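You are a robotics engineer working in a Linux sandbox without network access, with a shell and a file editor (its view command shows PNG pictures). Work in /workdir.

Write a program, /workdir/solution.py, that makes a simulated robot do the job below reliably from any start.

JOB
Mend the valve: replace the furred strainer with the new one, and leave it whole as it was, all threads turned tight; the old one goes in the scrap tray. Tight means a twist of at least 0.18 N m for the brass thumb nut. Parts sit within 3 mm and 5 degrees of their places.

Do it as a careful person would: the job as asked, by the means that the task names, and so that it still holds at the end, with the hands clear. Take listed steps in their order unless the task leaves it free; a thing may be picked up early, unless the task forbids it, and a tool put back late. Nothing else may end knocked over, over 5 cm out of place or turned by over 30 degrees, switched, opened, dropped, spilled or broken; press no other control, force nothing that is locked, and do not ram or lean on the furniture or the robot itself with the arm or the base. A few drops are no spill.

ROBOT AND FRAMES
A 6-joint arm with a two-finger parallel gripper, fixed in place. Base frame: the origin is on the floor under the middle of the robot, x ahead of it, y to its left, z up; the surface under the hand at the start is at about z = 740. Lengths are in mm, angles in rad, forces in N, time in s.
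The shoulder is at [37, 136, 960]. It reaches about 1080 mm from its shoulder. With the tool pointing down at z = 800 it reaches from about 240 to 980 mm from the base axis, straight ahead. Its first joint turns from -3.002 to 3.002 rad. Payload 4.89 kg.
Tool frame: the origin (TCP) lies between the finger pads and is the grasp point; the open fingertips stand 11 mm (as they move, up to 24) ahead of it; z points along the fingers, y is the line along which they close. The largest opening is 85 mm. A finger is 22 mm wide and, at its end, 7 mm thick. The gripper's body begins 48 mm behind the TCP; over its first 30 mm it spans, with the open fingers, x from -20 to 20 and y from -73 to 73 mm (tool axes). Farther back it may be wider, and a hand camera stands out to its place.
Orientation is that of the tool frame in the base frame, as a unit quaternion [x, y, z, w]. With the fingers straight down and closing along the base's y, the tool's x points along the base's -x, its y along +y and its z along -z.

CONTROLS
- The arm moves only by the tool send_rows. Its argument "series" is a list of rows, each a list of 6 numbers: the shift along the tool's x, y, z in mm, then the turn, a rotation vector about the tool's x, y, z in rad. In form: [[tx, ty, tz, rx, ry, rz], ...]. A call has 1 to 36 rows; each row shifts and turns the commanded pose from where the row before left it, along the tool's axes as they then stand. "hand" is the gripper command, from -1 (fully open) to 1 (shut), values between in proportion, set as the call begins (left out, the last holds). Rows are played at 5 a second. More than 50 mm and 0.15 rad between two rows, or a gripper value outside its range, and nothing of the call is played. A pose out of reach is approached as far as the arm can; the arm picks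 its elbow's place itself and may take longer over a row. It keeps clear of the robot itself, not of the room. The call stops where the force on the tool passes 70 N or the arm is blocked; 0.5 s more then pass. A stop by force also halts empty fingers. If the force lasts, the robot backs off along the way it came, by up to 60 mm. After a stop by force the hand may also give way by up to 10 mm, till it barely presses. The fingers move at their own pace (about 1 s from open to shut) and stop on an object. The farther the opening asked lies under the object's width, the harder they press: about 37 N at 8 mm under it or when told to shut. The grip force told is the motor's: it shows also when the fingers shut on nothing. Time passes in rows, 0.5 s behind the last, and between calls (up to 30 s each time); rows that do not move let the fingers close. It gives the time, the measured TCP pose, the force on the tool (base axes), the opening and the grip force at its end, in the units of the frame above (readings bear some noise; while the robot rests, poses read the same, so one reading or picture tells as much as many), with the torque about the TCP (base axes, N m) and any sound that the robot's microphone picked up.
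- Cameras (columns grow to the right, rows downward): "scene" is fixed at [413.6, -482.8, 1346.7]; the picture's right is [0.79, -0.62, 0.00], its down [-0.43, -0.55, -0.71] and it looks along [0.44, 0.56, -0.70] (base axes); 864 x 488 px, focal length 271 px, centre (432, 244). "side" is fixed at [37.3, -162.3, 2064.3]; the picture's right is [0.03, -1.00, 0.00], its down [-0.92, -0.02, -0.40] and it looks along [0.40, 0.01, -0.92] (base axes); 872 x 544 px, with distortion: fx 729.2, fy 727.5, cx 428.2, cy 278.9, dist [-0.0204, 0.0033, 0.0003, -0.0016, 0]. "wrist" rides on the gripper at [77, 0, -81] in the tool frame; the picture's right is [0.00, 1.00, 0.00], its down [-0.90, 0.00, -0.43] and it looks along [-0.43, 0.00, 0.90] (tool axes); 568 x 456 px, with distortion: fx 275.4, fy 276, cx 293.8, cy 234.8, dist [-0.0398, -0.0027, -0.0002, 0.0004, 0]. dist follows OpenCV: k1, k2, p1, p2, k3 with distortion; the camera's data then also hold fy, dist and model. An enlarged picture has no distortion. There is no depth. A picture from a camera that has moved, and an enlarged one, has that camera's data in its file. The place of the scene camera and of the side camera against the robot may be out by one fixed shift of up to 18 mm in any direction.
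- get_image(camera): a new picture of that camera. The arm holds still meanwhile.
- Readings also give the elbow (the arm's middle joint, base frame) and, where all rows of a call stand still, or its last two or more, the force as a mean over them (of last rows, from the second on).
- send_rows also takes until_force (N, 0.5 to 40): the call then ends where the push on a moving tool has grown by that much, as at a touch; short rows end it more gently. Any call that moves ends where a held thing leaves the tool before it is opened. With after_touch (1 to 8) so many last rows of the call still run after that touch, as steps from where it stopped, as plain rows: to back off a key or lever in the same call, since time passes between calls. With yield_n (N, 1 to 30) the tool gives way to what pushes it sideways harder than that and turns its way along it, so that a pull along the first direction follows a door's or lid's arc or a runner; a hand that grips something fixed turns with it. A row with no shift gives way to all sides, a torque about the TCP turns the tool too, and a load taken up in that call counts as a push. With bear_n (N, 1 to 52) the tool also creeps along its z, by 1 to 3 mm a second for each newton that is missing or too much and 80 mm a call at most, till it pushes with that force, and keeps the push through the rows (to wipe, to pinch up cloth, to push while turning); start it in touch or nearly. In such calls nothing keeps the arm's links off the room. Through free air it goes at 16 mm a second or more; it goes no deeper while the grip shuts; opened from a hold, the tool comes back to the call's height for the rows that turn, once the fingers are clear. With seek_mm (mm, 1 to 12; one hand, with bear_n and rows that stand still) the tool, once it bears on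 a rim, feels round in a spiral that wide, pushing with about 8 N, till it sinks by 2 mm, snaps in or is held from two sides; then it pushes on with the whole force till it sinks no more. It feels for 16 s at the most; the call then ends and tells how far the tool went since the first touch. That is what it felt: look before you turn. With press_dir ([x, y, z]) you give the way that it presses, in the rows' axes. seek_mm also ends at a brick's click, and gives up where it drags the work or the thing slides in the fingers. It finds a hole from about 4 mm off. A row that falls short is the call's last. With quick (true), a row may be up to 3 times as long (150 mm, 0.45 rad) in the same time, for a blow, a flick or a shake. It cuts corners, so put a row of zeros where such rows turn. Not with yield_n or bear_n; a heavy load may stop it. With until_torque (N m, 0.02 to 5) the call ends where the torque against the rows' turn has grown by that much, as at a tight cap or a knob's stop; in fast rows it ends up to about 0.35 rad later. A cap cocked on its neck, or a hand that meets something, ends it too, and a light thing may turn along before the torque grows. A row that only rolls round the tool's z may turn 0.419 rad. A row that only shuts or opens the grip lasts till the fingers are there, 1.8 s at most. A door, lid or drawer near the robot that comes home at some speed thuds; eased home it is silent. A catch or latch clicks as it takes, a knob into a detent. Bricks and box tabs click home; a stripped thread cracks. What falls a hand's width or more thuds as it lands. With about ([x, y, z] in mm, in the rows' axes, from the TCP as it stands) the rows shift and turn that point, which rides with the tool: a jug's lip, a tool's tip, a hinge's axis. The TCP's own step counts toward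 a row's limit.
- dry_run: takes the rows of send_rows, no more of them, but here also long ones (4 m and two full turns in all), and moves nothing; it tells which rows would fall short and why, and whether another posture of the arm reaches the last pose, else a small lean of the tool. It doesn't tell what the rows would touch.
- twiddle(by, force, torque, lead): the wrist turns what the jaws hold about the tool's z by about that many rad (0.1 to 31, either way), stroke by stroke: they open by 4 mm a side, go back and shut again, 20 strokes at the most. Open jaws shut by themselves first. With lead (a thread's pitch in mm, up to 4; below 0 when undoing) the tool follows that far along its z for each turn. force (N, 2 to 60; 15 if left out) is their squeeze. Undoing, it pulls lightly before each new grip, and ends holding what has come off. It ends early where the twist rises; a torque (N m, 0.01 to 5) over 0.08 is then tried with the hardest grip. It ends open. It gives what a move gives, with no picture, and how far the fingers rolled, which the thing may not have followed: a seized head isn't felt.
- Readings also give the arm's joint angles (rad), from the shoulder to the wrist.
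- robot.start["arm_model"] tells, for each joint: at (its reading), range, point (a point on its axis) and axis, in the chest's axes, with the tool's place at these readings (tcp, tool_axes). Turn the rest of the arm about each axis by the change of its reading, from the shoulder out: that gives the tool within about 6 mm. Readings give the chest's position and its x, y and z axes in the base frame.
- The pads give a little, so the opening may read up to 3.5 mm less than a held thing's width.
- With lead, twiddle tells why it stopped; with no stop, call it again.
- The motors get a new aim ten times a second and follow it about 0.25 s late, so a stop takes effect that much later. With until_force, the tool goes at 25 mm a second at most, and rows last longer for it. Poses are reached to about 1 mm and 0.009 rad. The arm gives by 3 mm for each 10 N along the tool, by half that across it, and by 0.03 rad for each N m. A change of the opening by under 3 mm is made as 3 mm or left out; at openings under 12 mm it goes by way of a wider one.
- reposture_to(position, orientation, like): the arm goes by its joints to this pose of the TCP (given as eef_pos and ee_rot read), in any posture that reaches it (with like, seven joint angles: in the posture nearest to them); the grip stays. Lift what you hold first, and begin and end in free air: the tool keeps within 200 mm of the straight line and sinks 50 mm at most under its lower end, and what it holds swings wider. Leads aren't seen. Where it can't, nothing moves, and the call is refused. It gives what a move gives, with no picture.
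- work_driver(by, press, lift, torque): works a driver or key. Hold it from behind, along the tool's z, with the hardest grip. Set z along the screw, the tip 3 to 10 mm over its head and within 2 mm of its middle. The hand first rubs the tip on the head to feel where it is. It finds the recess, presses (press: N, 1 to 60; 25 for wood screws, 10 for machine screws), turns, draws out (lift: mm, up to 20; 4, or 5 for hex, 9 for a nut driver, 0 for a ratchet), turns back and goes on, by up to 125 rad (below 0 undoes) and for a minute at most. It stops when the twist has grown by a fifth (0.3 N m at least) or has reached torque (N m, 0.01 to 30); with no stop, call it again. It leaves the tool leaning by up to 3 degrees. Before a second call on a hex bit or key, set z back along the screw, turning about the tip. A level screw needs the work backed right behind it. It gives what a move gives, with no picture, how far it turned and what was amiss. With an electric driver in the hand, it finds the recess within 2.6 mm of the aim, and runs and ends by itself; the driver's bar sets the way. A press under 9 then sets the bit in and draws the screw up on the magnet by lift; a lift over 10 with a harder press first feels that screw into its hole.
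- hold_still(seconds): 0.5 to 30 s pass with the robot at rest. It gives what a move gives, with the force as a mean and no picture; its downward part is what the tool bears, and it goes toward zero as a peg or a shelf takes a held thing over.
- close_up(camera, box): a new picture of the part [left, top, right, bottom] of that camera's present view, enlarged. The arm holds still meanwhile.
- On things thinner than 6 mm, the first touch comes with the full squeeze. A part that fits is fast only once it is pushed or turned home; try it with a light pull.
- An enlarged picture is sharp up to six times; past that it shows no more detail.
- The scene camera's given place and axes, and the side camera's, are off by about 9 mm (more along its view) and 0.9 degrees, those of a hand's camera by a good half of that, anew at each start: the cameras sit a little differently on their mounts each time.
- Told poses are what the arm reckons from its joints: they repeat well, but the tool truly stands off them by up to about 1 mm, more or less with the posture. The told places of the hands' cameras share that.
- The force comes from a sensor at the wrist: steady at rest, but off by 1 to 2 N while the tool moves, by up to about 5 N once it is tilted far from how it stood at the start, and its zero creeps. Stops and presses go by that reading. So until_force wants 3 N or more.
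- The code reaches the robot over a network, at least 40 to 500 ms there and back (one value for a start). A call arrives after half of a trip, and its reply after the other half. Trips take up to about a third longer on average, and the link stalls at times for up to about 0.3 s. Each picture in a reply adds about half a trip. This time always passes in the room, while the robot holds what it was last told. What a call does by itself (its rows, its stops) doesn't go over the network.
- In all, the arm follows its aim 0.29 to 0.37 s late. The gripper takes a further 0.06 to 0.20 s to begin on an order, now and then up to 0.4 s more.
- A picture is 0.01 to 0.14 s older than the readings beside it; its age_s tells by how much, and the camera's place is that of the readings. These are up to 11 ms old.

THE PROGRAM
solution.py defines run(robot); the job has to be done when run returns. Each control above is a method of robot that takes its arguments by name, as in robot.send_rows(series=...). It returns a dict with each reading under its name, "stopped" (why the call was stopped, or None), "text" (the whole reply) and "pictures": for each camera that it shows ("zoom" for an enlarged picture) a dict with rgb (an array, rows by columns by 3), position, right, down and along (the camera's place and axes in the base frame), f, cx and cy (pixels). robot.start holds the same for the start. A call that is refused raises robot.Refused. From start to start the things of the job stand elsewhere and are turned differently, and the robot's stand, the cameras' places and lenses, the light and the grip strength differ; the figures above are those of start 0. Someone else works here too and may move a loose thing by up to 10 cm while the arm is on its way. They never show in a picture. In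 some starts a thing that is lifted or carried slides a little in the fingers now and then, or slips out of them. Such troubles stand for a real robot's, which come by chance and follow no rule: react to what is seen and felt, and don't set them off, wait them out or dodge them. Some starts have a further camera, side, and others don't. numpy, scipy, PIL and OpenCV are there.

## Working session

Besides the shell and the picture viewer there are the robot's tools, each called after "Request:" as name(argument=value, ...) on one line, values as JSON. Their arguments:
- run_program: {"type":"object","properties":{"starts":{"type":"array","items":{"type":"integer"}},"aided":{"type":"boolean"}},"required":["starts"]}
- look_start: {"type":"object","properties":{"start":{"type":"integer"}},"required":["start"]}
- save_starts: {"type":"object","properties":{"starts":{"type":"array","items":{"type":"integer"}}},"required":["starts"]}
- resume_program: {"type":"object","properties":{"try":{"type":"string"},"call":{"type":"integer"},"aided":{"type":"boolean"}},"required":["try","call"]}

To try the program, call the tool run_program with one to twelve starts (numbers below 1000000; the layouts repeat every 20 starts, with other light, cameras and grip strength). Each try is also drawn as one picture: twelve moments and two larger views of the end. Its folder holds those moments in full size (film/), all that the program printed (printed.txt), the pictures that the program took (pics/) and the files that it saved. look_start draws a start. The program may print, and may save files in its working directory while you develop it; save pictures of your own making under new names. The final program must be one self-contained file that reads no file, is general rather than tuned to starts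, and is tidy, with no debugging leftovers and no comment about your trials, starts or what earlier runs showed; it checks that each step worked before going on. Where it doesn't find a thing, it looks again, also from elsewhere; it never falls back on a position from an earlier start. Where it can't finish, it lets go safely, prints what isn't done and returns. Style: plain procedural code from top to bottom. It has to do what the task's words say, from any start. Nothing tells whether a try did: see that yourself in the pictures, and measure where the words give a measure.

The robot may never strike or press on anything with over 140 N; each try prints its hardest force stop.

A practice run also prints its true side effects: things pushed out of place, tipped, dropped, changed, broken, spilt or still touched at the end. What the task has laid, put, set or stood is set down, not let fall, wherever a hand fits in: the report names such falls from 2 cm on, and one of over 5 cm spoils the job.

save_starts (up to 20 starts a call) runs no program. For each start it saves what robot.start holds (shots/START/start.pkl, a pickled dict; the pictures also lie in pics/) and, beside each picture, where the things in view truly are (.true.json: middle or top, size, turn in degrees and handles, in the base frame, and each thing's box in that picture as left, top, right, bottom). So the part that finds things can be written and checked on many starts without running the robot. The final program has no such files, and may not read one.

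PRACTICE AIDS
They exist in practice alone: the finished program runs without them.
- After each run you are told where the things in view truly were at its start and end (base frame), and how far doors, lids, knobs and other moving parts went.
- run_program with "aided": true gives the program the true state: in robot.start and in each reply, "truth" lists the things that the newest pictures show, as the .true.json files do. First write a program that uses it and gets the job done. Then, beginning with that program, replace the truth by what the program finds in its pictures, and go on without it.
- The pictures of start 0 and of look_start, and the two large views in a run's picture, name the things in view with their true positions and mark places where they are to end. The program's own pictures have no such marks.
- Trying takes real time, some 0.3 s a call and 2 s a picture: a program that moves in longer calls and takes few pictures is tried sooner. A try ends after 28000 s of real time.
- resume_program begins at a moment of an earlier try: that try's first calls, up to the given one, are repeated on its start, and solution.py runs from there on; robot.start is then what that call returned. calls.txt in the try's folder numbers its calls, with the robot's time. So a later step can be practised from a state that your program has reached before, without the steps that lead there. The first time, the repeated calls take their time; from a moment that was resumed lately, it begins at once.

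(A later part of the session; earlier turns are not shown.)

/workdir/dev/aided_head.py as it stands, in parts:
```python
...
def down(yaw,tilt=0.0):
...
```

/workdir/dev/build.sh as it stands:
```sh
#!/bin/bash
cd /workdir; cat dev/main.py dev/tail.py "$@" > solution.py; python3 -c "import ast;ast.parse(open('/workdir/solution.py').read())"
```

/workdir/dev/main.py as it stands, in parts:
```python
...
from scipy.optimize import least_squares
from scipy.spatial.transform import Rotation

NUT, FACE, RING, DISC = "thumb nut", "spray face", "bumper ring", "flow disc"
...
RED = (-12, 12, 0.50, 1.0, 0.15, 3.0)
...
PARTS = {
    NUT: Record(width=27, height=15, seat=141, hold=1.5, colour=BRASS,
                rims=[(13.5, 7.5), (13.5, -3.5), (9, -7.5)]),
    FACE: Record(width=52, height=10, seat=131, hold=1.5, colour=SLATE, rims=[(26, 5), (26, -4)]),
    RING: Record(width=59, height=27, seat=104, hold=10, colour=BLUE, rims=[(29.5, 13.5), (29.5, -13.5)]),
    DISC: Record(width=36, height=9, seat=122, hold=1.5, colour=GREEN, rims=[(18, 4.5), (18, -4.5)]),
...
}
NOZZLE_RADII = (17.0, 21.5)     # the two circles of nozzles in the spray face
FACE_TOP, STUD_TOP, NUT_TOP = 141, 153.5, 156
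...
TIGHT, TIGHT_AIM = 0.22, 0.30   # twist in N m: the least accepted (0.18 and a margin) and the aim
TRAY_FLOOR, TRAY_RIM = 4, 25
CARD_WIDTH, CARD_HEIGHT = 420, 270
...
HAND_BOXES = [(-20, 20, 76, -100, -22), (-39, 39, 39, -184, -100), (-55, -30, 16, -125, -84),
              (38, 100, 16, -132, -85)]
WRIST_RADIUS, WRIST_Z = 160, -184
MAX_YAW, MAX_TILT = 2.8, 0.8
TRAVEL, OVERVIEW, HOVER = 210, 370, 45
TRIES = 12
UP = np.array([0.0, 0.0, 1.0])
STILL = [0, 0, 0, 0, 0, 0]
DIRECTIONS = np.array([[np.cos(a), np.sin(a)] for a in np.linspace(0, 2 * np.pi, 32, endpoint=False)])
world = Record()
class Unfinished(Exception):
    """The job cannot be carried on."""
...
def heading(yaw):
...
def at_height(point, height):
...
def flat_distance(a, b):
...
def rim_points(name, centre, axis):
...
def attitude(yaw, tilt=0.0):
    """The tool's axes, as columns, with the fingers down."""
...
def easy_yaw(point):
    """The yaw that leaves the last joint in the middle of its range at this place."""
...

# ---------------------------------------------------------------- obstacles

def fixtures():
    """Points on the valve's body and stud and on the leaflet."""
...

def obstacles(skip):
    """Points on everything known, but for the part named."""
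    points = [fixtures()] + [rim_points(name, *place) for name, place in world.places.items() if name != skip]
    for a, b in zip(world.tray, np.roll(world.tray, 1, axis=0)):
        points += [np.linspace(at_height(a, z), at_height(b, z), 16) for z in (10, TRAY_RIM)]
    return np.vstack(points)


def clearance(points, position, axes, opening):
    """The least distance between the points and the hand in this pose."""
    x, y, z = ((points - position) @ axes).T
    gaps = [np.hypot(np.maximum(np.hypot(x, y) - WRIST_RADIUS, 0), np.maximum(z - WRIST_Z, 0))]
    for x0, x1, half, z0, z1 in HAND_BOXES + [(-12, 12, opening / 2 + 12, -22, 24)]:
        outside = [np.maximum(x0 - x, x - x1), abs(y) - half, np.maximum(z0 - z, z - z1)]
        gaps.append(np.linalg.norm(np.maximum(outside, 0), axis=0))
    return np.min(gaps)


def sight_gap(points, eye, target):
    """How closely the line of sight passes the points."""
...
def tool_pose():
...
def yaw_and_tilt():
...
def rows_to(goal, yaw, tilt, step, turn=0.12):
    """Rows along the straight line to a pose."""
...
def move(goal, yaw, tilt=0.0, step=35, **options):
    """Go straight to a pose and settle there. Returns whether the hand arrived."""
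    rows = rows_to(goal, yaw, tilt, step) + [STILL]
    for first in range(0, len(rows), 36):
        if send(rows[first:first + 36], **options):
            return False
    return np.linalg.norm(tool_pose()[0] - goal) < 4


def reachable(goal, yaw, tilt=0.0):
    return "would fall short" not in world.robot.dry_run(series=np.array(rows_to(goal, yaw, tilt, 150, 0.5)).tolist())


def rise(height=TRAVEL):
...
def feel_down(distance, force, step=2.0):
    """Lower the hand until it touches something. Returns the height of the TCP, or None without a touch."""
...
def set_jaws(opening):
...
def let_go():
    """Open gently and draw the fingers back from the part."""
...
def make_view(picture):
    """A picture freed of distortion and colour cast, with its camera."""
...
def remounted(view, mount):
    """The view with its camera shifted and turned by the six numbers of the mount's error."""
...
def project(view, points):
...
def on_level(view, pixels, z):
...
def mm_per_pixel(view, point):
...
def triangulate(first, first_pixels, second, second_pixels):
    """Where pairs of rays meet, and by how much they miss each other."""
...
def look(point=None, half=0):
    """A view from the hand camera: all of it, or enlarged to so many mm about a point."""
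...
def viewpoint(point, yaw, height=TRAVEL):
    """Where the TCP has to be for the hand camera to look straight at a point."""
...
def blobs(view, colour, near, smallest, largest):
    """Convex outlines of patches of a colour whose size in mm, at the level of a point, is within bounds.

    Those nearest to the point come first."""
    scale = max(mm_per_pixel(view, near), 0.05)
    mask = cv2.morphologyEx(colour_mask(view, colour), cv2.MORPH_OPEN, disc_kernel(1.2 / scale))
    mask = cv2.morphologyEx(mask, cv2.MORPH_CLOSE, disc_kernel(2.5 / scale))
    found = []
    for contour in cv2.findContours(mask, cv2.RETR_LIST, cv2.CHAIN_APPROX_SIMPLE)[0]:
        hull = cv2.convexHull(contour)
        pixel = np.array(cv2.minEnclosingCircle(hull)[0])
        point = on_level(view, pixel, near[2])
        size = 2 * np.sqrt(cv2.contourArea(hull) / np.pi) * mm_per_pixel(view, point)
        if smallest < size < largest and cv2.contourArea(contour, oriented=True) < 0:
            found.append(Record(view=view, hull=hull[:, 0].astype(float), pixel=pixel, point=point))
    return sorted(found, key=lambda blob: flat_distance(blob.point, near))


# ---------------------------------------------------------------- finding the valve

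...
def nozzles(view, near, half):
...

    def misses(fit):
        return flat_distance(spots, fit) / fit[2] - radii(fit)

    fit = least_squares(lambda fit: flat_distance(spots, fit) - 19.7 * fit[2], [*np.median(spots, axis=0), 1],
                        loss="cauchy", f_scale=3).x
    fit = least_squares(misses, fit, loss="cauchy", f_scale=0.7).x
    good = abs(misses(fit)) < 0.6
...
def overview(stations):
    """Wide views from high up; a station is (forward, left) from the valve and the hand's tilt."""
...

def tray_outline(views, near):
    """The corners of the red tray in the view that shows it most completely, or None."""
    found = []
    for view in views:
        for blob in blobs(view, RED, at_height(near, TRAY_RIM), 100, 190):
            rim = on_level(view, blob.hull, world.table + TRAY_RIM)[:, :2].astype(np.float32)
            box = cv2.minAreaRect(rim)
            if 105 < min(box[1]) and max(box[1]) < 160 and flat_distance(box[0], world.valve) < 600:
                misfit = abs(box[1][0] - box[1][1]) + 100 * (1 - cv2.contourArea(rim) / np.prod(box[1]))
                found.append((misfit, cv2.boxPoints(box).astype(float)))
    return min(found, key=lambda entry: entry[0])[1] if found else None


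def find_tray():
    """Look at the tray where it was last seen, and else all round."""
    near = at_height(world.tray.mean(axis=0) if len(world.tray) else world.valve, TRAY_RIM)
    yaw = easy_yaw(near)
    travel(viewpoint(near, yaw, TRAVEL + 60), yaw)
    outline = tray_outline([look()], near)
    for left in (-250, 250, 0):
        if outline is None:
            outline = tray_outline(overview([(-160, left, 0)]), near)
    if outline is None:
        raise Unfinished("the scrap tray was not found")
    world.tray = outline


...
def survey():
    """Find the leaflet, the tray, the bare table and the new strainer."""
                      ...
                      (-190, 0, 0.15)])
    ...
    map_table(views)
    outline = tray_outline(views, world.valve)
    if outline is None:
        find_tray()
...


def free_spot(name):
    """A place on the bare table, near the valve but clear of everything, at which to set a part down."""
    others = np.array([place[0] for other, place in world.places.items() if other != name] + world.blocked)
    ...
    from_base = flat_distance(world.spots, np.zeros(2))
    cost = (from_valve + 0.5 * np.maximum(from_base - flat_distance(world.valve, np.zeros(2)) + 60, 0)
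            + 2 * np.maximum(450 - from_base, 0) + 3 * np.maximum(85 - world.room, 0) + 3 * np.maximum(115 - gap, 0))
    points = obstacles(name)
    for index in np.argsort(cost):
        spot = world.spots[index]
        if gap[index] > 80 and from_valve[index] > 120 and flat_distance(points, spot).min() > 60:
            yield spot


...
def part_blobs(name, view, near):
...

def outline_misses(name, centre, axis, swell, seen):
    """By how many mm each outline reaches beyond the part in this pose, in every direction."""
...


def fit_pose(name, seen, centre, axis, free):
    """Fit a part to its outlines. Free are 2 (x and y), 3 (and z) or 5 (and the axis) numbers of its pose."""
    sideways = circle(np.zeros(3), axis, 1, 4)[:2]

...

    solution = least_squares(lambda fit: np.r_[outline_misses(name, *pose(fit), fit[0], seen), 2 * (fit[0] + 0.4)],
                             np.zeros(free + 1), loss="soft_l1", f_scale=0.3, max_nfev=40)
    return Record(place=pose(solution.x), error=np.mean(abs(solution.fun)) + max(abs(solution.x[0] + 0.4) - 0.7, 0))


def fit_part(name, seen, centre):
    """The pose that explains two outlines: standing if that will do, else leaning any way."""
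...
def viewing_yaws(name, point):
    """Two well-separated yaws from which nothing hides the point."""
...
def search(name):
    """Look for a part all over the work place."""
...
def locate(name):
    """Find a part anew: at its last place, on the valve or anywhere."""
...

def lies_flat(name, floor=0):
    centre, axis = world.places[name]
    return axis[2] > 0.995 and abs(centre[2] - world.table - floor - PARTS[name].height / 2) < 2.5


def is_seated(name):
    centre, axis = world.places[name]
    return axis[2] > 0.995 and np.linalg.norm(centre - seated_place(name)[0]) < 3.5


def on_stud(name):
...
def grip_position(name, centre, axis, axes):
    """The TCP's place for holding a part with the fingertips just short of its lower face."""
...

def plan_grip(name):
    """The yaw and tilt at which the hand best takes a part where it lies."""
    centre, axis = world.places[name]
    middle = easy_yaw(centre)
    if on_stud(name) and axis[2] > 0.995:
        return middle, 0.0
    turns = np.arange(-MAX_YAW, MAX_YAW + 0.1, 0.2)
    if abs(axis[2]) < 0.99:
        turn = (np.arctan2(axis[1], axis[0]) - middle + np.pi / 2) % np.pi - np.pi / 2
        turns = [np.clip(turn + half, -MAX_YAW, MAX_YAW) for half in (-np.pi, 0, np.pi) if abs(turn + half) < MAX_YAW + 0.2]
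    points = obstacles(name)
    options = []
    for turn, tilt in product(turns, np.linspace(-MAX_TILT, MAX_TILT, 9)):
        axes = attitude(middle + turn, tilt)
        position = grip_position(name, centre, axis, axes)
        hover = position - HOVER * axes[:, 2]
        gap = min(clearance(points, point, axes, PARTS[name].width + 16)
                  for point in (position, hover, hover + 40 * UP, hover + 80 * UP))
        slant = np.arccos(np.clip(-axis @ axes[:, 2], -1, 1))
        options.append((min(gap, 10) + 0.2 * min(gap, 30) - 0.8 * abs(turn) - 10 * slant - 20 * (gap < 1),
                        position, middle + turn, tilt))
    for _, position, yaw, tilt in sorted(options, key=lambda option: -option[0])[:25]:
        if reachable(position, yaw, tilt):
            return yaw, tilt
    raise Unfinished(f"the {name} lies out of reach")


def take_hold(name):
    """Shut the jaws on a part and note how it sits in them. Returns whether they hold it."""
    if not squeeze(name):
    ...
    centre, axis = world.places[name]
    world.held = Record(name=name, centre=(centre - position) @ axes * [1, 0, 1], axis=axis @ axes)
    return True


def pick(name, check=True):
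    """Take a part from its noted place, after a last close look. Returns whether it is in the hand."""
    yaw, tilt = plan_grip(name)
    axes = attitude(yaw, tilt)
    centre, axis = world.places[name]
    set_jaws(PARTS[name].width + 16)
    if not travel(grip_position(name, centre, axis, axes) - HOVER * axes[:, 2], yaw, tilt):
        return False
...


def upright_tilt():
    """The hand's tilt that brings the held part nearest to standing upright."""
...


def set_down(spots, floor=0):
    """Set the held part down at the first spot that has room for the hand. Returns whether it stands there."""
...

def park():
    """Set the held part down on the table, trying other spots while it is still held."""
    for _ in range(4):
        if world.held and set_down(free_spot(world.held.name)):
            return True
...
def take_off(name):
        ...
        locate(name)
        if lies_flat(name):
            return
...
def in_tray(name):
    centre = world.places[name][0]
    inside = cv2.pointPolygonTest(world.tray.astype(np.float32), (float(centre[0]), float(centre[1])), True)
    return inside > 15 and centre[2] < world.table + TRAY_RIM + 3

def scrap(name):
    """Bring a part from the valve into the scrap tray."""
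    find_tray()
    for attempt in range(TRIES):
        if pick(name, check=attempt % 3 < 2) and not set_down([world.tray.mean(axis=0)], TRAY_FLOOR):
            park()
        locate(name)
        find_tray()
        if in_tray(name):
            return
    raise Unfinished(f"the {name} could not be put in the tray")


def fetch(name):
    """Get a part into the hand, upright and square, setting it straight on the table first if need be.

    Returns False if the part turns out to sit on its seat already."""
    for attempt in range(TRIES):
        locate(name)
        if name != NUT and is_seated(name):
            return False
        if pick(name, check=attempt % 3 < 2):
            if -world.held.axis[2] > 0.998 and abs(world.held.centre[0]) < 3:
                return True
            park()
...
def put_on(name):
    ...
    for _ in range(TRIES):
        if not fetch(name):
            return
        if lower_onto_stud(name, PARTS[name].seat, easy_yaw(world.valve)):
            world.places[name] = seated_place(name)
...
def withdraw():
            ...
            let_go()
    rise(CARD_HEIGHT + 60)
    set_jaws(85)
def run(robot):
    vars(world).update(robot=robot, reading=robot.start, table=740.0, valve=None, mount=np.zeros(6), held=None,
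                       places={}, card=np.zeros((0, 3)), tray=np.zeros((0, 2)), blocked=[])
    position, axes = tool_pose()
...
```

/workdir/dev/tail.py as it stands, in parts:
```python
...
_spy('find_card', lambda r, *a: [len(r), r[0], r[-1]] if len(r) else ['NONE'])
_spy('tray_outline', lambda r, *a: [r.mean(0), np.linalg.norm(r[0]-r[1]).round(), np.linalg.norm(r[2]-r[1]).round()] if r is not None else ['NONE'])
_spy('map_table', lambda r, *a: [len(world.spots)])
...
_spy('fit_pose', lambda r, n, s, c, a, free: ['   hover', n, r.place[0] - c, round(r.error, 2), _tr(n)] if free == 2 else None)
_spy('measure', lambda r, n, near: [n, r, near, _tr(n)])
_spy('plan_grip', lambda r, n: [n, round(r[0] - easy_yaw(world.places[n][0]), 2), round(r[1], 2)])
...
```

View /workdir/v/a.jpg

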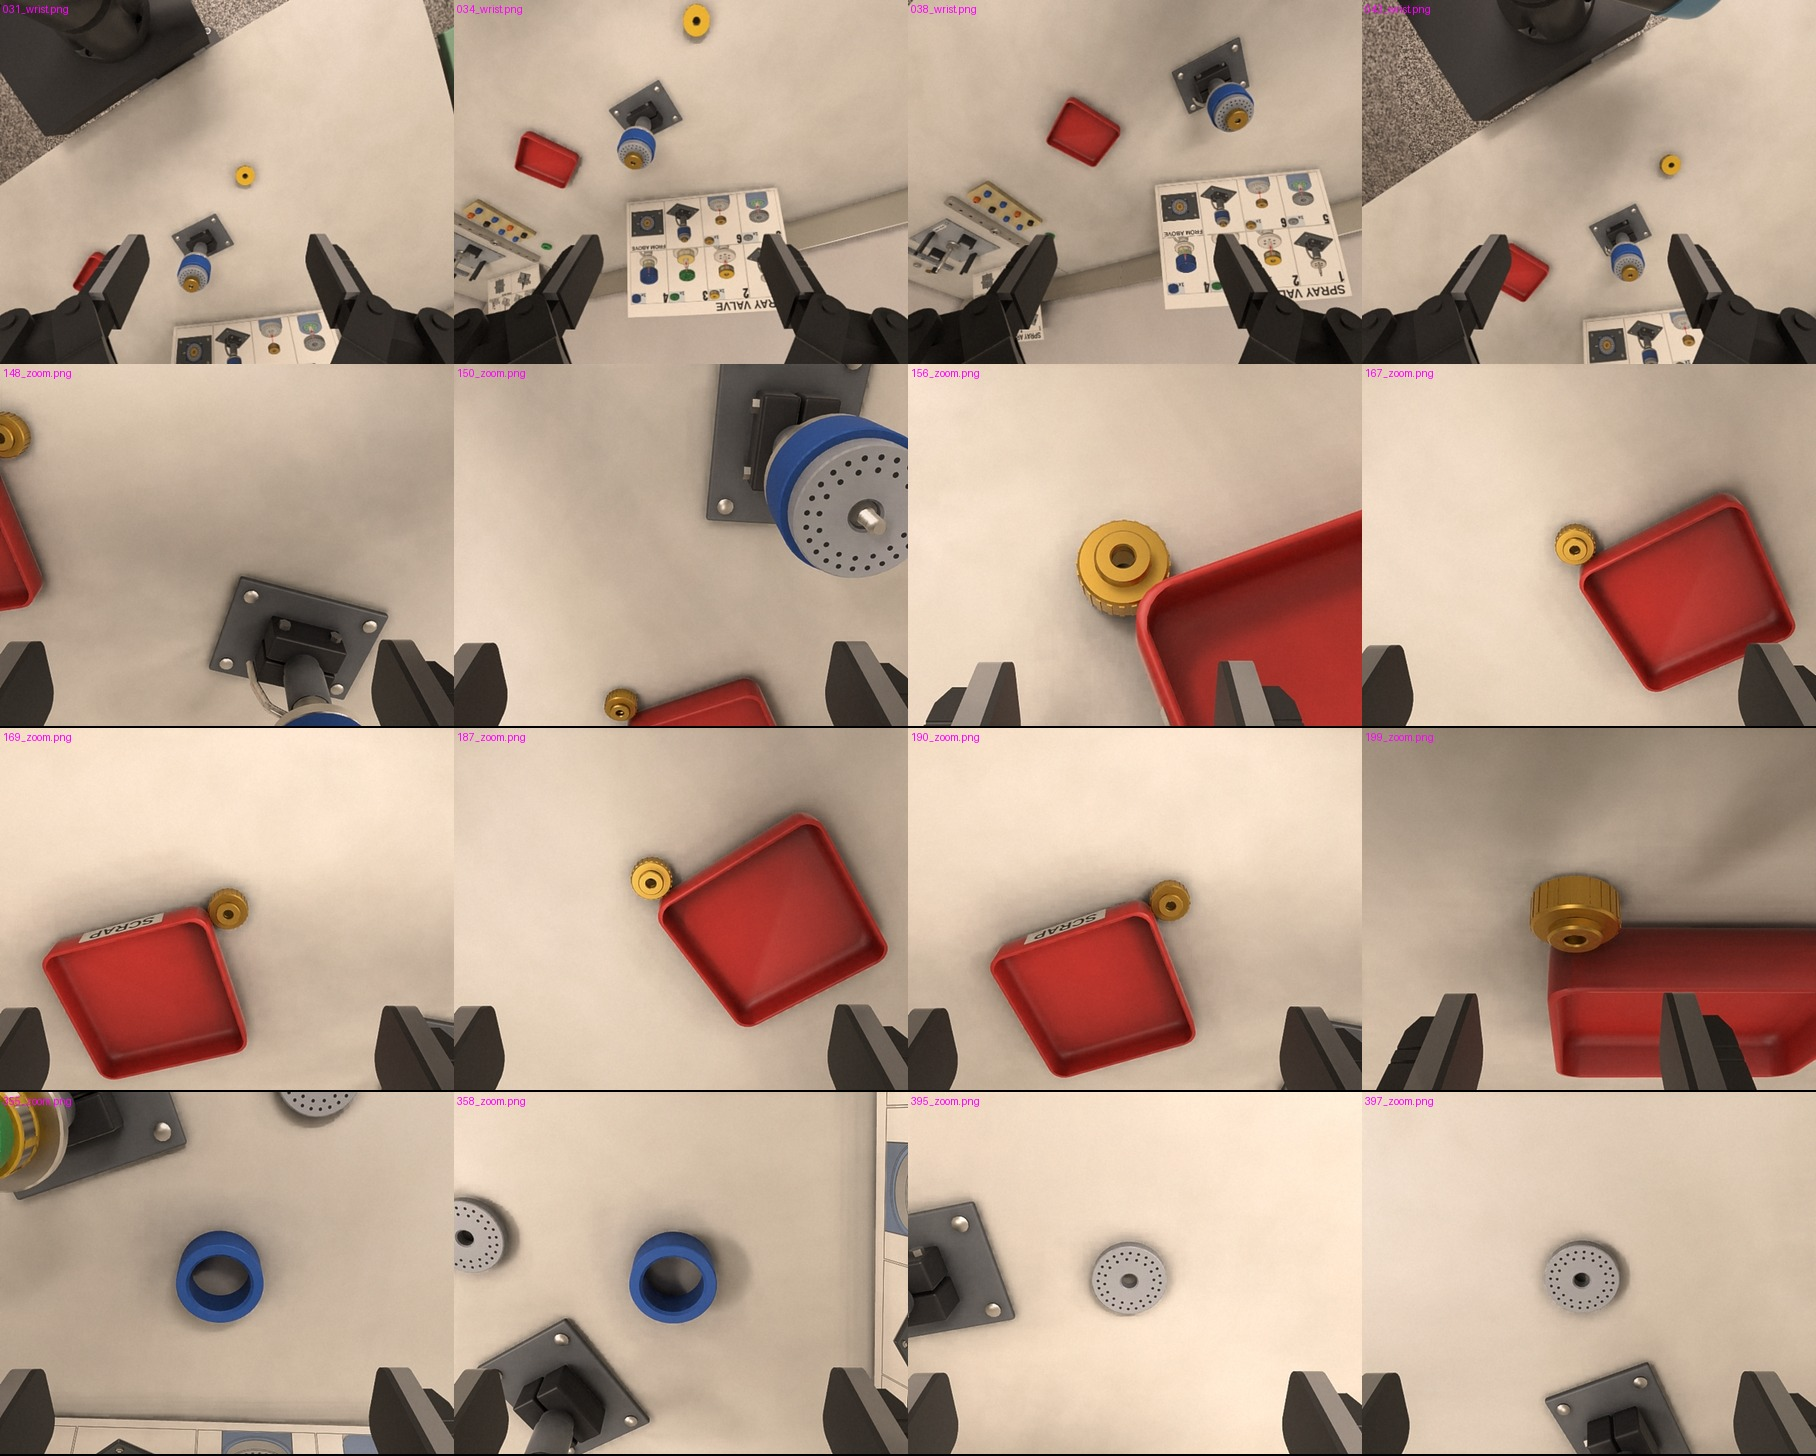

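```bash
cd /workdir; cat > dev/ed.py <<'E'
import re
class Ed:
    def __init__(s,p='/workdir/dev/main.py'): s.p=p; s.t=open(p).read()
    def fn(s,name,new):
        m=re.search(r'^def %s\(.*?(?=^\S)'%name,s.t+'X',re.S|re.M)
        assert m,name
        s.t=s.t[:m.start()]+(new.strip('\n')+'\n\n\n' if new.strip() else '')+s.t[m.end():]
    def rep(s,a,b,n=1):
        assert s.t.count(a)==n,(a,s.t.count(a)); s.t=s.t.replace(a,b)
    def save(s): open(s.p,'w').write(s.t.rstrip('\n')+'\n')
E
cd dev; python3 - <<'E'
from ed import Ed
e=Ed()
e.rep("TRAY_FLOOR, TRAY_RIM = 4, 25","TRAY_WIDTH, TRAY_FLOOR, TRAY_RIM = 120, 4, 25")
e.rep("TRAVEL, OVERVIEW, HOVER = 210, 370, 45","TRAVEL, OVERVIEW, HOVER = 210, 370, 45  # heights of the TCP: over the table twice, then over a grip\nJAW_SLACK = 12")
e.fn('obstacles','''
def obstacles(skip):
    """Points on everything known, but for the part named."""
    parts = [rim_points(name, *place) for name, place in world.places.items() if name != skip]
    return np.vstack([fixtures(), *parts, world.tray, world.tray - UP * TRAY_RIM / 2])
''')
e.fn('clearance','''
def clearance(points, position, axes, opening):
    """The least distance between the points and the hand in this pose; below zero where they overlap."""
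    x, y, z = ((points - position) @ axes).T
    fingers = [(-11, 11, opening / 2 + 8, 5, 24), (-13, 13, opening / 2 + 14, -22, 5)]
    gaps = [np.hypot(np.maximum(np.hypot(x, y) - WRIST_RADIUS, 0), np.maximum(z - WRIST_Z, 0))]
    for x0, x1, half, z0, z1 in HAND_BOXES + fingers:
        outside = np.array([np.maximum(x0 - x, x - x1), abs(y) - half, np.maximum(z0 - z, z - z1)])
        gaps.append(np.linalg.norm(np.maximum(outside, 0), axis=0) + np.minimum(outside.max(axis=0), 0))
    return np.min(gaps, initial=1000)
''')
e.fn('rows_to','''
def rows_through(poses, step, turn=0.12):
    """Rows along straight lines through poses, each a place, a yaw and a tilt."""
    position, axes = tool_pose()
    last = np.r_[position, yaw_and_tilt()]
    rows = []
    for pose in poses:
        change = np.array(pose) - last
        count = int(max(np.linalg.norm(change[:3]) / step, np.linalg.norm(change[3:]) / turn)) + 1
        for _ in range(count):
            last = last + change / count
            following = attitude(*last[3:])
            rows.append([*(change[:3] @ axes / count), *Rotation.from_matrix(axes.T @ following).as_rotvec()])
            axes = following
    return rows
''')
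e.rep("rows = rows_to(goal, yaw, tilt, step) + [STILL]","rows = rows_through([[*goal, yaw, tilt]], step) + [STILL]")
e.fn('reachable','')
e.fn('travel','''
def route(goal, yaw, tilt):
    """The poses up, across and down to a goal; over the leaflet if that is in the way."""
    position, angles = tool_pose()[0], yaw_and_tilt()
    height = max(TRAVEL, goal[2] - world.table)
    way = np.linspace([*at_height(position, height), *angles], [*at_height(goal, height), yaw, tilt], 12)
    if min(clearance(world.card, pose[:3], attitude(*pose[3:]), 85) for pose in way) < 12:
        height = max(height, ABOVE_CARD)
    poses = [[*at_height(goal, height), yaw, tilt]]
    if position[2] < world.table + min(height, ABOVE_CARD) - 5:
        poses.insert(0, [*at_height(position, min(height, ABOVE_CARD)), *angles])
    if goal[2] < world.table + height - 1:
        poses.append([*goal, yaw, tilt])
    return poses


def reachable(goal, yaw, tilt, onward):
    """Whether the arm can follow the route to a goal and go on from there by a shift."""
    rows = rows_through(route(goal, yaw, tilt) + [[*(goal + onward), yaw, tilt]], 150, 0.5)
    return "would fall short" not in world.robot.dry_run(series=np.array(rows).tolist())


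def travel(goal, yaw, tilt=0.0):
    """Follow the route to a goal, gently with a load. Returns whether the hand arrived with its load."""
    load, arrived = world.held, False
    for pose in route(goal, yaw, tilt):
        arrived = move(np.array(pose[:3]), *pose[3:], step=18 if load else 30)
        if world.held is not load or world.reading["stopped"]:
            return False
    return arrived
''')
e.rep("TRAVEL, OVERVIEW, HOVER = 210, 370, 45  # heights of the TCP: over the table twice, then over a grip\n","TRAVEL, ABOVE_CARD, OVERVIEW = 210, 330, 370  # heights of the TCP over the table\nHOVER = 45                      # the hand stops this far short of a grip for a last look\n")
e.rep("rise(CARD_HEIGHT + 60)","rise(ABOVE_CARD)")
e.rep("""        if smallest < size < largest and cv2.contourArea(contour, oriented=True) < 0:
            found.append(Record(view=view, hull=hull[:, 0].astype(float), pixel=pixel, point=point))
""","""        if smallest < size < largest and cv2.contourArea(contour, oriented=True) < 0:
            whole = hull.min() > 1 and np.all(hull.max(axis=0) < np.array(mask.shape[::-1]) - 2)
            found.append(Record(view=view, hull=hull[:, 0].astype(float), pixel=pixel, point=point, whole=whole))
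""")
e.fn('outline_misses','')
e.rep("# ---------------------------------------------------------------- finding the valve",'''def outline_misses(points, seen):
    """By how many mm each outline reaches beyond a model's points, in every direction."""
    return np.concatenate([
        ((blob.hull @ DIRECTIONS.T).max(axis=0) - (project(blob.view, points) @ DIRECTIONS.T).max(axis=0))
        * mm_per_pixel(blob.view, points.mean(axis=0)) for blob in seen])


# ---------------------------------------------------------------- finding the valve''')
e.fn('tray_outline','''
def tray_rim(x, y, yaw):
    """Points round the tray's rim, a square with rounded corners."""
    corner = [(TRAY_WIDTH / 2 - 9) * np.sqrt(2) * heading(yaw + np.pi / 4 + quarter) + 9 * heading(yaw + quarter + bend)
              for quarter in np.arange(4) * np.pi / 2 for bend in (0, np.pi / 4, np.pi / 2)]
    sides = [np.linspace(a, b, int(np.linalg.norm(b - a) / 5) + 1, endpoint=False)
             for a, b in zip(corner, np.roll(corner, -1, axis=0))]
    return at_height([x, y], TRAY_RIM) + np.vstack(sides)


def tray_outline(views):
    """The rim of the red tray, from the view that fits it best, or None."""
    def misses(fit, blob):
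        rim = tray_rim(*fit)
        return outline_misses(np.vstack([rim, rim - UP * (TRAY_RIM - 2)]), [blob])

    fits = []
    for view in views:
        for blob in blobs(view, RED, on_level(view, view.middle, world.table + TRAY_RIM), 100, 200):
            middle, _, angle = cv2.minAreaRect(on_level(view, blob.hull, world.table + TRAY_RIM)[:, :2].astype(np.float32))
            if flat_distance(middle, world.valve) < 600:
                fits.append(least_squares(misses, [*middle, np.radians(angle)], loss="soft_l1", args=(blob,)))
    best = min(fits, key=lambda fit: fit.cost, default=None)
    return tray_rim(*best.x) if best and np.mean(abs(best.fun)) < 3 else None
''')
e.rep("tray_outline([look()], near)","tray_outline([look()])")
e.rep("tray_outline(overview([(-160, left, 0)]), near)","tray_outline(overview([(-160, left, 0)]))")
e.rep("tray_outline(views, world.valve)","tray_outline(views)")
e.rep("world.tray.astype(np.float32)","world.tray[:, :2].astype(np.float32)")
e.rep("tray=np.zeros((0, 2))","tray=np.zeros((0, 3))")
e.rep("""    solution = least_squares(lambda fit: np.r_[outline_misses(name, *pose(fit), fit[0], seen), 2 * (fit[0] + 0.4)],
                             np.zeros(free + 1), loss="soft_l1", f_scale=0.3, max_nfev=40)
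    return Record(place=pose(solution.x), error=np.mean(abs(solution.fun)) + max(abs(solution.x[0] + 0.4) - 0.7, 0))
""","""    def misses(fit):
        return np.r_[outline_misses(rim_points(name, *pose(fit)), seen) + EDGE_LOSS - fit[0], 2 * fit[0]]

    solution = least_squares(misses, np.zeros(free + 1), loss="soft_l1", f_scale=0.3, max_nfev=40)
    return Record(place=pose(solution.x), error=np.mean(abs(solution.fun)) + max(abs(solution.x[0]) - 0.7, 0))
""")
e.rep("NOZZLE_RADII = ","EDGE_LOSS = 0.4                 # rounded edges make an outline this much smaller than its part\nNOZZLE_RADII = ")
e.rep('''    """Fit a part to its outlines. Free are 2 (x and y), 3 (and z) or 5 (and the axis) numbers of its pose."""''','''    """Fit a part to its outlines, which may be a little swollen or shrunk.

    Free are 2 (x and y), 3 (and z) or 5 (and the axis) numbers of the pose."""''')
e.fn('measure','''
def measure(name, near, centred=False):
    """Look for a part about a point from two sides and note its pose. Returns whether it was there."""
    seen = []
    for yaw in viewing_yaws(name, near):
        travel(viewpoint(near, yaw), yaw)
        seen.append([blob for blob in part_blobs(name, look(near, 125), near) if blob.whole][:3])
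    fits = []
    for first, second in product(*seen):
        centre, gap = triangulate(first.view, first.pixel, second.view, second.pixel)
        if gap < 8 and -8 < centre[2] - world.table < 190:
            fits.append(fit_part(name, [first, second], centre))
    best = min(fits, key=lambda fit: fit.error, default=None)
    if best is None or best.error > 0.9:
        return False
    world.places[name] = best.place
    if not centred and np.linalg.norm(best.place[0] - near) > 30:
        return measure(name, best.place[0], centred=True)
    return True
''')
e.fn('lies_flat','''
def lean(name, axis, upward=UP):
    """The angle by which a part's axis leans from a direction. Only the nut has a right way up."""
    cosine = np.clip(axis @ upward, -1, 1)
    return np.arccos(cosine if name == NUT else abs(cosine))


def stands_on_table(name):
    centre, axis = world.places[name]
    return lean(name, axis) < 0.1 and abs(centre[2] - world.table - PARTS[name].height / 2) < 2.5
''')
e.rep("lies_flat(name)","stands_on_table(name)")
e.rep("return axis[2] > 0.995 and np.linalg","return lean(name, axis) < 0.1 and np.linalg")
e.fn('plan_grip','''
def plan_grip(name):
    """The yaw and tilt at which the hand best takes a part: clear of everything, and square to it if possible."""
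    centre, axis = world.places[name]
    middle = easy_yaw(centre)
    if on_stud(name) and abs(axis[2]) > 0.995:
        return middle, 0.0
    turns = np.linspace(-MAX_YAW, MAX_YAW, 57)
    turns = turns[abs(np.cos(turns + middle) * axis[1] - np.sin(turns + middle) * axis[0]) < 0.12]
    points = obstacles(name)
    points = points[flat_distance(points, centre) < 380]
    options = []
    for turn, tilt in product(turns, np.linspace(-MAX_TILT, MAX_TILT, 9)):
        axes = attitude(middle + turn, tilt)
        position = grip_position(name, centre, axis, axes)
        hover = position - HOVER * axes[:, 2]
        gap = min(clearance(points, point, axes, PARTS[name].width + JAW_SLACK)
                  for point in (position, hover, hover + 40 * UP, hover + 80 * UP))
        merit = (4 * min(gap, 5) + 0.25 * min(gap, 25) - 0.8 * abs(turn) - 10 * lean(name, axis, -axes[:, 2])
                 - 20 * abs(axis @ axes[:, 1]))
        options.append((merit, hover, middle + turn, tilt, axes[:, 2]))
    failed = []
    for _, hover, yaw, tilt, forward in sorted(options, key=lambda option: -option[0]):
        if all(np.linalg.norm(forward - other) > 0.15 for other in failed):
            if reachable(hover, yaw, tilt, HOVER * forward):
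                return yaw, tilt
            failed.append(forward)
    raise Unfinished(f"the {name} lies out of reach")
''')
e.rep("""    world.held = Record(name=name, centre=(centre - position) @ axes * [1, 0, 1], axis=axis @ axes)
""","""    axis = axis @ axes if name == NUT or axis @ axes[:, 2] < 0 else -axis @ axes
    world.held = Record(name=name, centre=(centre - position) @ axes * [1, 0, 1], axis=axis)
""")
e.rep("""    yaw, tilt = plan_grip(name)
    axes = attitude(yaw, tilt)
    centre, axis = world.places[name]
    set_jaws(PARTS[name].width + 16)
""","""    centre, axis = world.places[name]
    if flat_distance(world.tray, centre).min() < 70:
        find_tray()
    yaw, tilt = plan_grip(name)
    axes = attitude(yaw, tilt)
    set_jaws(PARTS[name].width + JAW_SLACK)
""")
e.fn('upright_tilt','''
def resting_tilt():
    """The hand's tilt that stands the held part upright or, failing that, lays it on its side or its top.

    Also returns whether the part is then upright."""
    upright = np.arctan2(world.held.axis[0], -world.held.axis[2])
    quarters = max(np.ceil((abs(upright) - MAX_TILT - 0.3) / (np.pi / 2)), 0)
    return np.clip(upright - np.sign(upright) * quarters * np.pi / 2, -MAX_TILT, MAX_TILT), quarters == 0
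''')
e.fn('set_down','''
def plan_set_down(spots, floor):
    """The first of the spots that the hand can reach freely: the part's middle there, the yaw and the tilt.

    A part that will not stand upright yet needs room to be taken again from the other side."""
    held = world.held
    tilt, upright = resting_tilt()
    points = obstacles(held.name)
    for spot in spots:
        for turn in (0, 0.8, -0.8, 1.6, -1.6) if upright else (1.6, -1.6, 0.8, -0.8, 0):
            yaw = easy_yaw(spot) + turn
            depth = -rim_points(held.name, np.zeros(3), attitude(yaw, tilt) @ held.axis)[:, 2].min()
            centre = at_height(spot, floor + depth)
            poses = [(centre - attitude(yaw, slope) @ held.centre, slope)
                     for slope in ([tilt] if upright else [tilt, -MAX_TILT, MAX_TILT])]
            if all(clearance(points, position + lift * UP, attitude(yaw, slope), PARTS[held.name].width + 14) > 12
                   for position, slope in poses for lift in (0, 50, 100)) \\
                    and all(reachable(position + 14 * UP, yaw, slope, -20 * UP) for position, slope in poses):
                return centre, yaw, tilt
    raise Unfinished(f"there is no room to set the {held.name} down")


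def set_down(spots, floor=0):
    """Set the held part down at one of the spots. Returns whether it was let go there after a touch."""
    held = world.held
    centre, yaw, tilt = plan_set_down(spots, floor)
    position = centre - attitude(yaw, tilt) @ held.centre
    touch = feel_down(28, 4) if travel(position + 14 * UP, yaw, tilt) else None
    if not world.held:
        return False
    if touch is None or touch > position[2] + 9:
        world.blocked.append(centre)
        return False
    world.places[held.name] = (centre, attitude(yaw, tilt) @ held.axis)
    let_go()
    return True
''')
e.rep("""    cost = (from_valve + 0.5 * np.maximum(from_base - flat_distance(world.valve, np.zeros(2)) + 60, 0)
            + 2 * np.maximum(450 - from_base, 0) + 3 * np.maximum(85 - world.room, 0) + 3 * np.maximum(115 - gap, 0))
    points = obstacles(name)
    for index in np.argsort(cost):
        spot = world.spots[index]
        if gap[index] > 80 and from_valve[index] > 120 and flat_distance(points, spot).min() > 60:
            yield spot
""","""    room = np.minimum(world.room, KDTree(np.vstack([world.card, world.tray])[:, :2]).query(world.spots[:, :2])[0])
    cost = (from_valve + 0.5 * np.maximum(from_base - flat_distance(world.valve, np.zeros(2)), 0)
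            + 2 * np.maximum(470 - from_base, 0) + 2 * np.maximum(120 - room, 0) + 2 * np.maximum(130 - gap, 0))
    usable = (gap > 80) & (from_valve > 120) & (room > 55)
    return world.spots[usable][np.argsort(cost[usable])]
""")
e.rep('''def free_spot(name):
    """A place on the bare table, near the valve but clear of everything, at which to set a part down."""''','''def free_spots(name):
    """Places on the bare table at which to set a part down: near the valve but clear of everything, best first."""''')
e.rep("set_down(free_spot(","set_down(free_spots(")
e.rep("from scipy.spatial.transform import Rotation","from scipy.spatial import KDTree\nfrom scipy.spatial.transform import Rotation")
e.fn('scrap','''
def scrap(name):
    """Bring a part from the valve into the scrap tray."""
    find_tray()
    for attempt in range(TRIES):
        placed = pick(name, check=attempt % 3 < 2) and set_down([world.tray.mean(axis=0)], TRAY_FLOOR)
        park()
        locate(name)
        find_tray()
        if placed and in_tray(name):
            return
    raise Unfinished(f"the {name} could not be put in the tray")
''')
e.fn('fetch','''
def fetch(name):
    """Get a part into the hand, upright and square, setting it straight on the table first if need be."""
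    for attempt in range(TRIES):
        locate(name)
        if pick(name, check=attempt % 3 < 2):
            if -world.held.axis[2] > 0.998 and abs(world.held.centre[0]) < 3:
                return
            park()
    raise Unfinished(f"the {name} could not be picked up")
''')
e.rep("""        if not fetch(name):
            return
""","        fetch(name)\n")
e.save()
e=Ed('tail.py')
e.rep("[r.mean(0), np.linalg.norm(r[0]-r[1]).round(), np.linalg.norm(r[2]-r[1]).round()]","[r.mean(0), _T.get('scrap tray', {}).get('top')]")
e.rep("lambda r, n, near: [n, r","lambda r, n, near, **k: [n, r")
e.save()
E
./build.sh
```

```text
(no output)
```

Request:
run_program(starts=[0], aided=true)

```text
start 0: the program ran to its end; ended at 80 s after 44 calls; force stops 0; side effects: none; picture: runs/020_start0/film.png
truly, at the start (base frame, mm): new strainer middle [416.0, 70.0, 749.0], turned 71.0 degrees; blue bumper ring middle [509.0, -90.0, 858.0], turned -90.0 degrees; spray face middle [509.0, -90.0, 876.0], turned -90.0 degrees; brass thumb nut middle [509.0, -90.0, 889.0], turned -90.0 degrees; scrap tray top [488.0, -362.0, 744.0], turned -65.0 degrees
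truly, at the end (base frame, mm): new strainer middle [416.0, 70.0, 749.0], turned 71.0 degrees; blue bumper ring middle [509.0, -90.0, 858.0], turned -90.0 degrees; spray face middle [509.0, -90.0, 876.0], turned -90.0 degrees; brass thumb nut middle [509.0, -90.0, 889.0], turned -90.0 degrees; scrap tray top [488.0, -362.0, 744.0], turned -65.0 degrees
Stopped: the scrap tray was not found. Not done: survey the table, take off the thumb nut, take off the spray face, take off the bumper ring, take off the flow disc, scrap the furred strainer, put on the new strainer, put on the flow disc, put on the bumper ring, put on the spray face, tighten the thumb nut.
```

```bash
cd /workdir/dev; cat > off.py <<'E'
import main as m, pickle, json, glob, numpy as np, cv2, re, os
np.set_printoptions(precision=2,suppress=True,linewidth=200)
def pics(run):
    out=[]
    for f in sorted(glob.glob(f'/workdir/runs/{run}/pics/*.png'),key=lambda f:int(os.path.basename(f).split('_')[0])):
        if not os.path.basename(f).startswith('000'): out.append(f)
    return out
def view(f,mount=None):
    p=json.load(open(f[:-4]+'.json')); p['rgb']=cv2.imread(f)[...,::-1].copy()
    return m.remounted(m.make_view(p),m.world.mount if mount is None else mount)
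def restore(run,k=0):
    S=pickle.load(open(f'/workdir/runs/{run}/snap.pkl','rb')); vars(m.world).update(pickle.loads(S[sorted(S)[k]]))
E
python3 - <<'E'
from off import *
restore('019_start0')
from scipy.optimize import least_squares
for f in [f for f in pics('019_start0') if 'wrist' in f]+[f for f in pics('019_start0') if '167_' in f or '169_' in f]:
    v=view(f)
    for blob in m.blobs(v,m.RED,m.on_level(v,v.middle,765),100,200):
        mid,sz,a=cv2.minAreaRect(m.on_level(v,blob.hull,765)[:,:2].astype(np.float32))
        def mis(x):
            m.TRAY_WIDTH=x[3]; m.TRAY_RIM=x[4]; rim=m.tray_rim(*x[:3]); return m.outline_misses(np.vstack([rim,rim-m.UP*(x[4]-2)]),[blob])
        r=least_squares(mis,[*mid,np.radians(a),120,25],loss='soft_l1')
        print(f[-14:],np.array(mid),np.array(sz),r.x,np.mean(abs(r.fun)),r.fun[::2].round(1))
E
grep -h -o '{"name": "scrap tray"[^}]*}' ../shots/*/pics/*.true.json | sort -u | grep centre | head -5
```

```text
/034_wrist.png [ 481.52 -350.12] [117.23 132.83] [ 486.32 -364.99    0.43  114.96   20.13] 0.5233837472074095 [-0.6  1.5  0.2  0.  -1.5 -0.2 -0.   0.5  0.1  0.4  0.1 -1.1 -1.6  0.7  0.6 -0.3]
/036_wrist.png [ 482.02 -352.42] [116.59 128.5 ] [ 486.69 -364.32    0.44  115.14   19.63] 0.5013833402021042 [-1.   1.4 -0.6  0.2 -0.5  0.1 -0.2 -0.   0.1  0.7  0.2 -1.2 -0.5  0.8  0.2 -0.3]
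/038_wrist.png [ 483.17 -356.22] [116.52 124.71] [ 487.88 -364.01    0.43  115.29   19.37] 0.5269080192271942 [-1.6  0.9 -0.3  0.2 -1.2 -0.4  0.9 -0.1 -0.2  0.4  0.2 -1.  -0.9  0.7  0.1 -0.3]
/041_wrist.png [ 481.81 -356.38] [117.36 124.  ] [ 487.83 -363.39    0.43  115.54   18.92] 0.4657336015852118 [-0.7  0.5 -0.7 -0.2 -0.4 -0.4 -0.1  0.5  0.1  0.1  0.1 -1.  -1.2  0.5  0.1  0.4]
/043_wrist.png [ 482.69 -351.69] [110.87 129.45] [ 485.64 -340.71    0.39   85.41   50.52] 5.806182165544547 [  0.3   1.9  -0.8   0.9   1.5   1.9  -0.8  -8.9 -16.4  -0.7  20.7  16.2   7.2  -2.   -2.3  -1.5]
/264_wrist.png [ 467.87 -325.72] [116.69 119.59] [ 470.19 -328.82    0.58  117.23   19.45] 0.3141263738143478 [-0.1 -0.1 -0.  -0.3 -0.4  0.5 -0.7  0.4  0.4  0.6 -1.2  0.1  0.1  0.1 -0.8  0.3]
/289_wrist.png [ 466.86 -324.7 ] [116.87 121.05] [ 470.35 -329.62    0.58  117.46   18.29] 0.3451917828419847 [-0.3  0.1 -0.2 -0.2 -0.4  0.3 -0.6  0.5  0.7  0.5 -1.3  0.   0.2  0.3 -0.7  0.5]
s/167_zoom.png [ 477.69 -352.39] [118.28 125.94] [ 481.63 -361.22    0.5   119.73   17.86] 0.5132640973333488 [ 0.4 -0.2  0.1  0.  -0.2 -0.1  0.1  0.3  0.3 -0.8 -0.1  0.9 -0.3 -1.8  0.9  0.5]
s/169_zoom.png [ 474.85 -357.82] [124.19 121.23] [ 484.78 -357.94    0.49  119.9    17.68] 0.3201583989606708 [-0.2 -0.1 -0.4  0.2 -0.4 -0.4 -0.1  0.4  0.6 -0.1 -0.8 -0.5 -0.  -0.5  0.6  1.2]
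{"name": "scrap tray", "centre": [476.0, -264.0, 752.0], "size": [120.0, 120.0, 25.0], "yaw": -103.0, "tilt": 0, "foot_top_z": [740.0, 765.0], "box": [213, 77, 298, 171]}
{"name": "scrap tray", "centre": [476.0, -264.0, 752.0], "size": [120.0, 120.0, 25.0], "yaw": -103.0, "tilt": 0, "foot_top_z": [740.0, 765.0], "box": [453, 321, 533, 394]}
{"name": "scrap tray", "centre": [476.0, -264.0, 752.0], "size": [120.0, 120.0, 25.0], "yaw": -103.0, "tilt": 0, "foot_top_z": [740.0, 765.0], "box": [472, 162, 584, 266]}
{"name": "scrap tray", "centre": [542.0, -230.0, 752.0], "size": [120.0, 120.0, 25.0], "yaw": -121.0, "tilt": 0, "foot_top_z": [740.0, 765.0], "box": [214, 191, 301, 274]}
{"name": "scrap tray", "centre": [542.0, -230.0, 752.0], "size": [120.0, 120.0, 25.0], "yaw": -121.0, "tilt": 0, "foot_top_z": [740.0, 765.0], "box": [425, 217, 487, 275]}
```

```bash
cd /workdir/dev; python3 - <<'E'
from ed import Ed
e=Ed()
e.rep("TRAY_WIDTH, TRAY_FLOOR, TRAY_RIM = 120, 4, 25","TRAY_WIDTH, TRAY_CORNER, TRAY_FLOOR, TRAY_RIM = 120, 11, 4, 20")
e.rep("""    corner = [(TRAY_WIDTH / 2 - 9) * np.sqrt(2) * heading(yaw + np.pi / 4 + quarter) + 9 * heading(yaw + quarter + bend)
              for quarter in np.arange(4) * np.pi / 2 for bend in (0, np.pi / 4, np.pi / 2)]
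    sides = [np.linspace(a, b, int(np.linalg.norm(b - a) / 5) + 1, endpoint=False)
             for a, b in zip(corner, np.roll(corner, -1, axis=0))]
""","""    diagonal = (TRAY_WIDTH / 2 - TRAY_CORNER) * np.sqrt(2)
    corners = [diagonal * heading(side + np.pi / 4) + TRAY_CORNER * heading(side + bend)
               for side in yaw + np.arange(4) * np.pi / 2 for bend in (0, np.pi / 4, np.pi / 2)]
    sides = [np.linspace(a, b, int(np.linalg.norm(b - a) / 5) + 1, endpoint=False)
             for a, b in zip(corners, np.roll(corners, -1, axis=0))]
""")
e.rep("""        return outline_misses(np.vstack([rim, rim - UP * (TRAY_RIM - 2)]), [blob])""","""        return outline_misses(np.vstack([rim, rim - UP * (TRAY_RIM - 2)]), [blob]) + mm_per_pixel(blob.view, rim[0])""")
e.rep("world.tray, world.tray - UP * TRAY_RIM / 2])","world.tray + 4 * UP, world.tray - 8 * UP])")
e.rep("centre[2] < world.table + TRAY_RIM + 3","centre[2] < world.table + TRAY_RIM")
e.save()
E
python3 - <<'E'
from off import *
restore('019_start0')
for f in [f for f in pics('019_start0') if 'wrist' in f]+[f for f in pics('019_start0') if '167_' in f or '169_' in f]:
    r=m.tray_outline([view(f)]); print(f[-14:],None if r is None else r.mean(0))
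E
./build.sh
```

```text
/031_wrist.png None
/034_wrist.png [ 487.05 -365.41  759.44]
/036_wrist.png [ 487.31 -364.36  759.44]
/038_wrist.png [ 488.42 -364.08  759.44]
/041_wrist.png [ 487.62 -363.07  759.44]
/043_wrist.png None
/264_wrist.png [ 470.21 -328.86  759.44]
/289_wrist.png [ 470.13 -329.33  759.44]
s/167_zoom.png [ 481.23 -360.26  759.44]
s/169_zoom.png [ 483.49 -357.9   759.44]
```

Request:
run_program(starts=[0], aided=true)

```text
start 0: the program ran to its end; ended at 880 s after 440 calls; force stops 0; side effects: none; picture: runs/021_start0/film.png
truly, at the start (base frame, mm): new strainer middle [416.0, 70.0, 749.0], turned 71.0 degrees; blue bumper ring middle [509.0, -90.0, 858.0], turned -90.0 degrees; spray face middle [509.0, -90.0, 876.0], turned -90.0 degrees; brass thumb nut middle [509.0, -90.0, 889.0], turned -90.0 degrees; scrap tray top [488.0, -362.0, 744.0], turned -65.0 degrees
truly, at the end (base frame, mm): new strainer middle [509.0, -91.0, 853.0], turned 55.0 degrees; blue bumper ring middle [509.0, -91.0, 858.0], turned -110.0 degrees; spray face middle [509.0, -91.0, 876.0], turned -93.0 degrees; brass thumb nut middle [509.0, -90.0, 889.0], turned -24.0 degrees; furred strainer middle [488.0, -363.0, 753.0], turned -114.0 degrees; scrap tray top [488.0, -362.0, 744.0], turned -65.0 degrees; scrap tray middle [488.0, -362.0, 752.0], turned -65.0 degrees; leaflet middle [864.0, -134.0, 873.0], turned -110.0 degrees
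The valve is mended and its nut is tight; the furred strainer is in the scrap tray.
```

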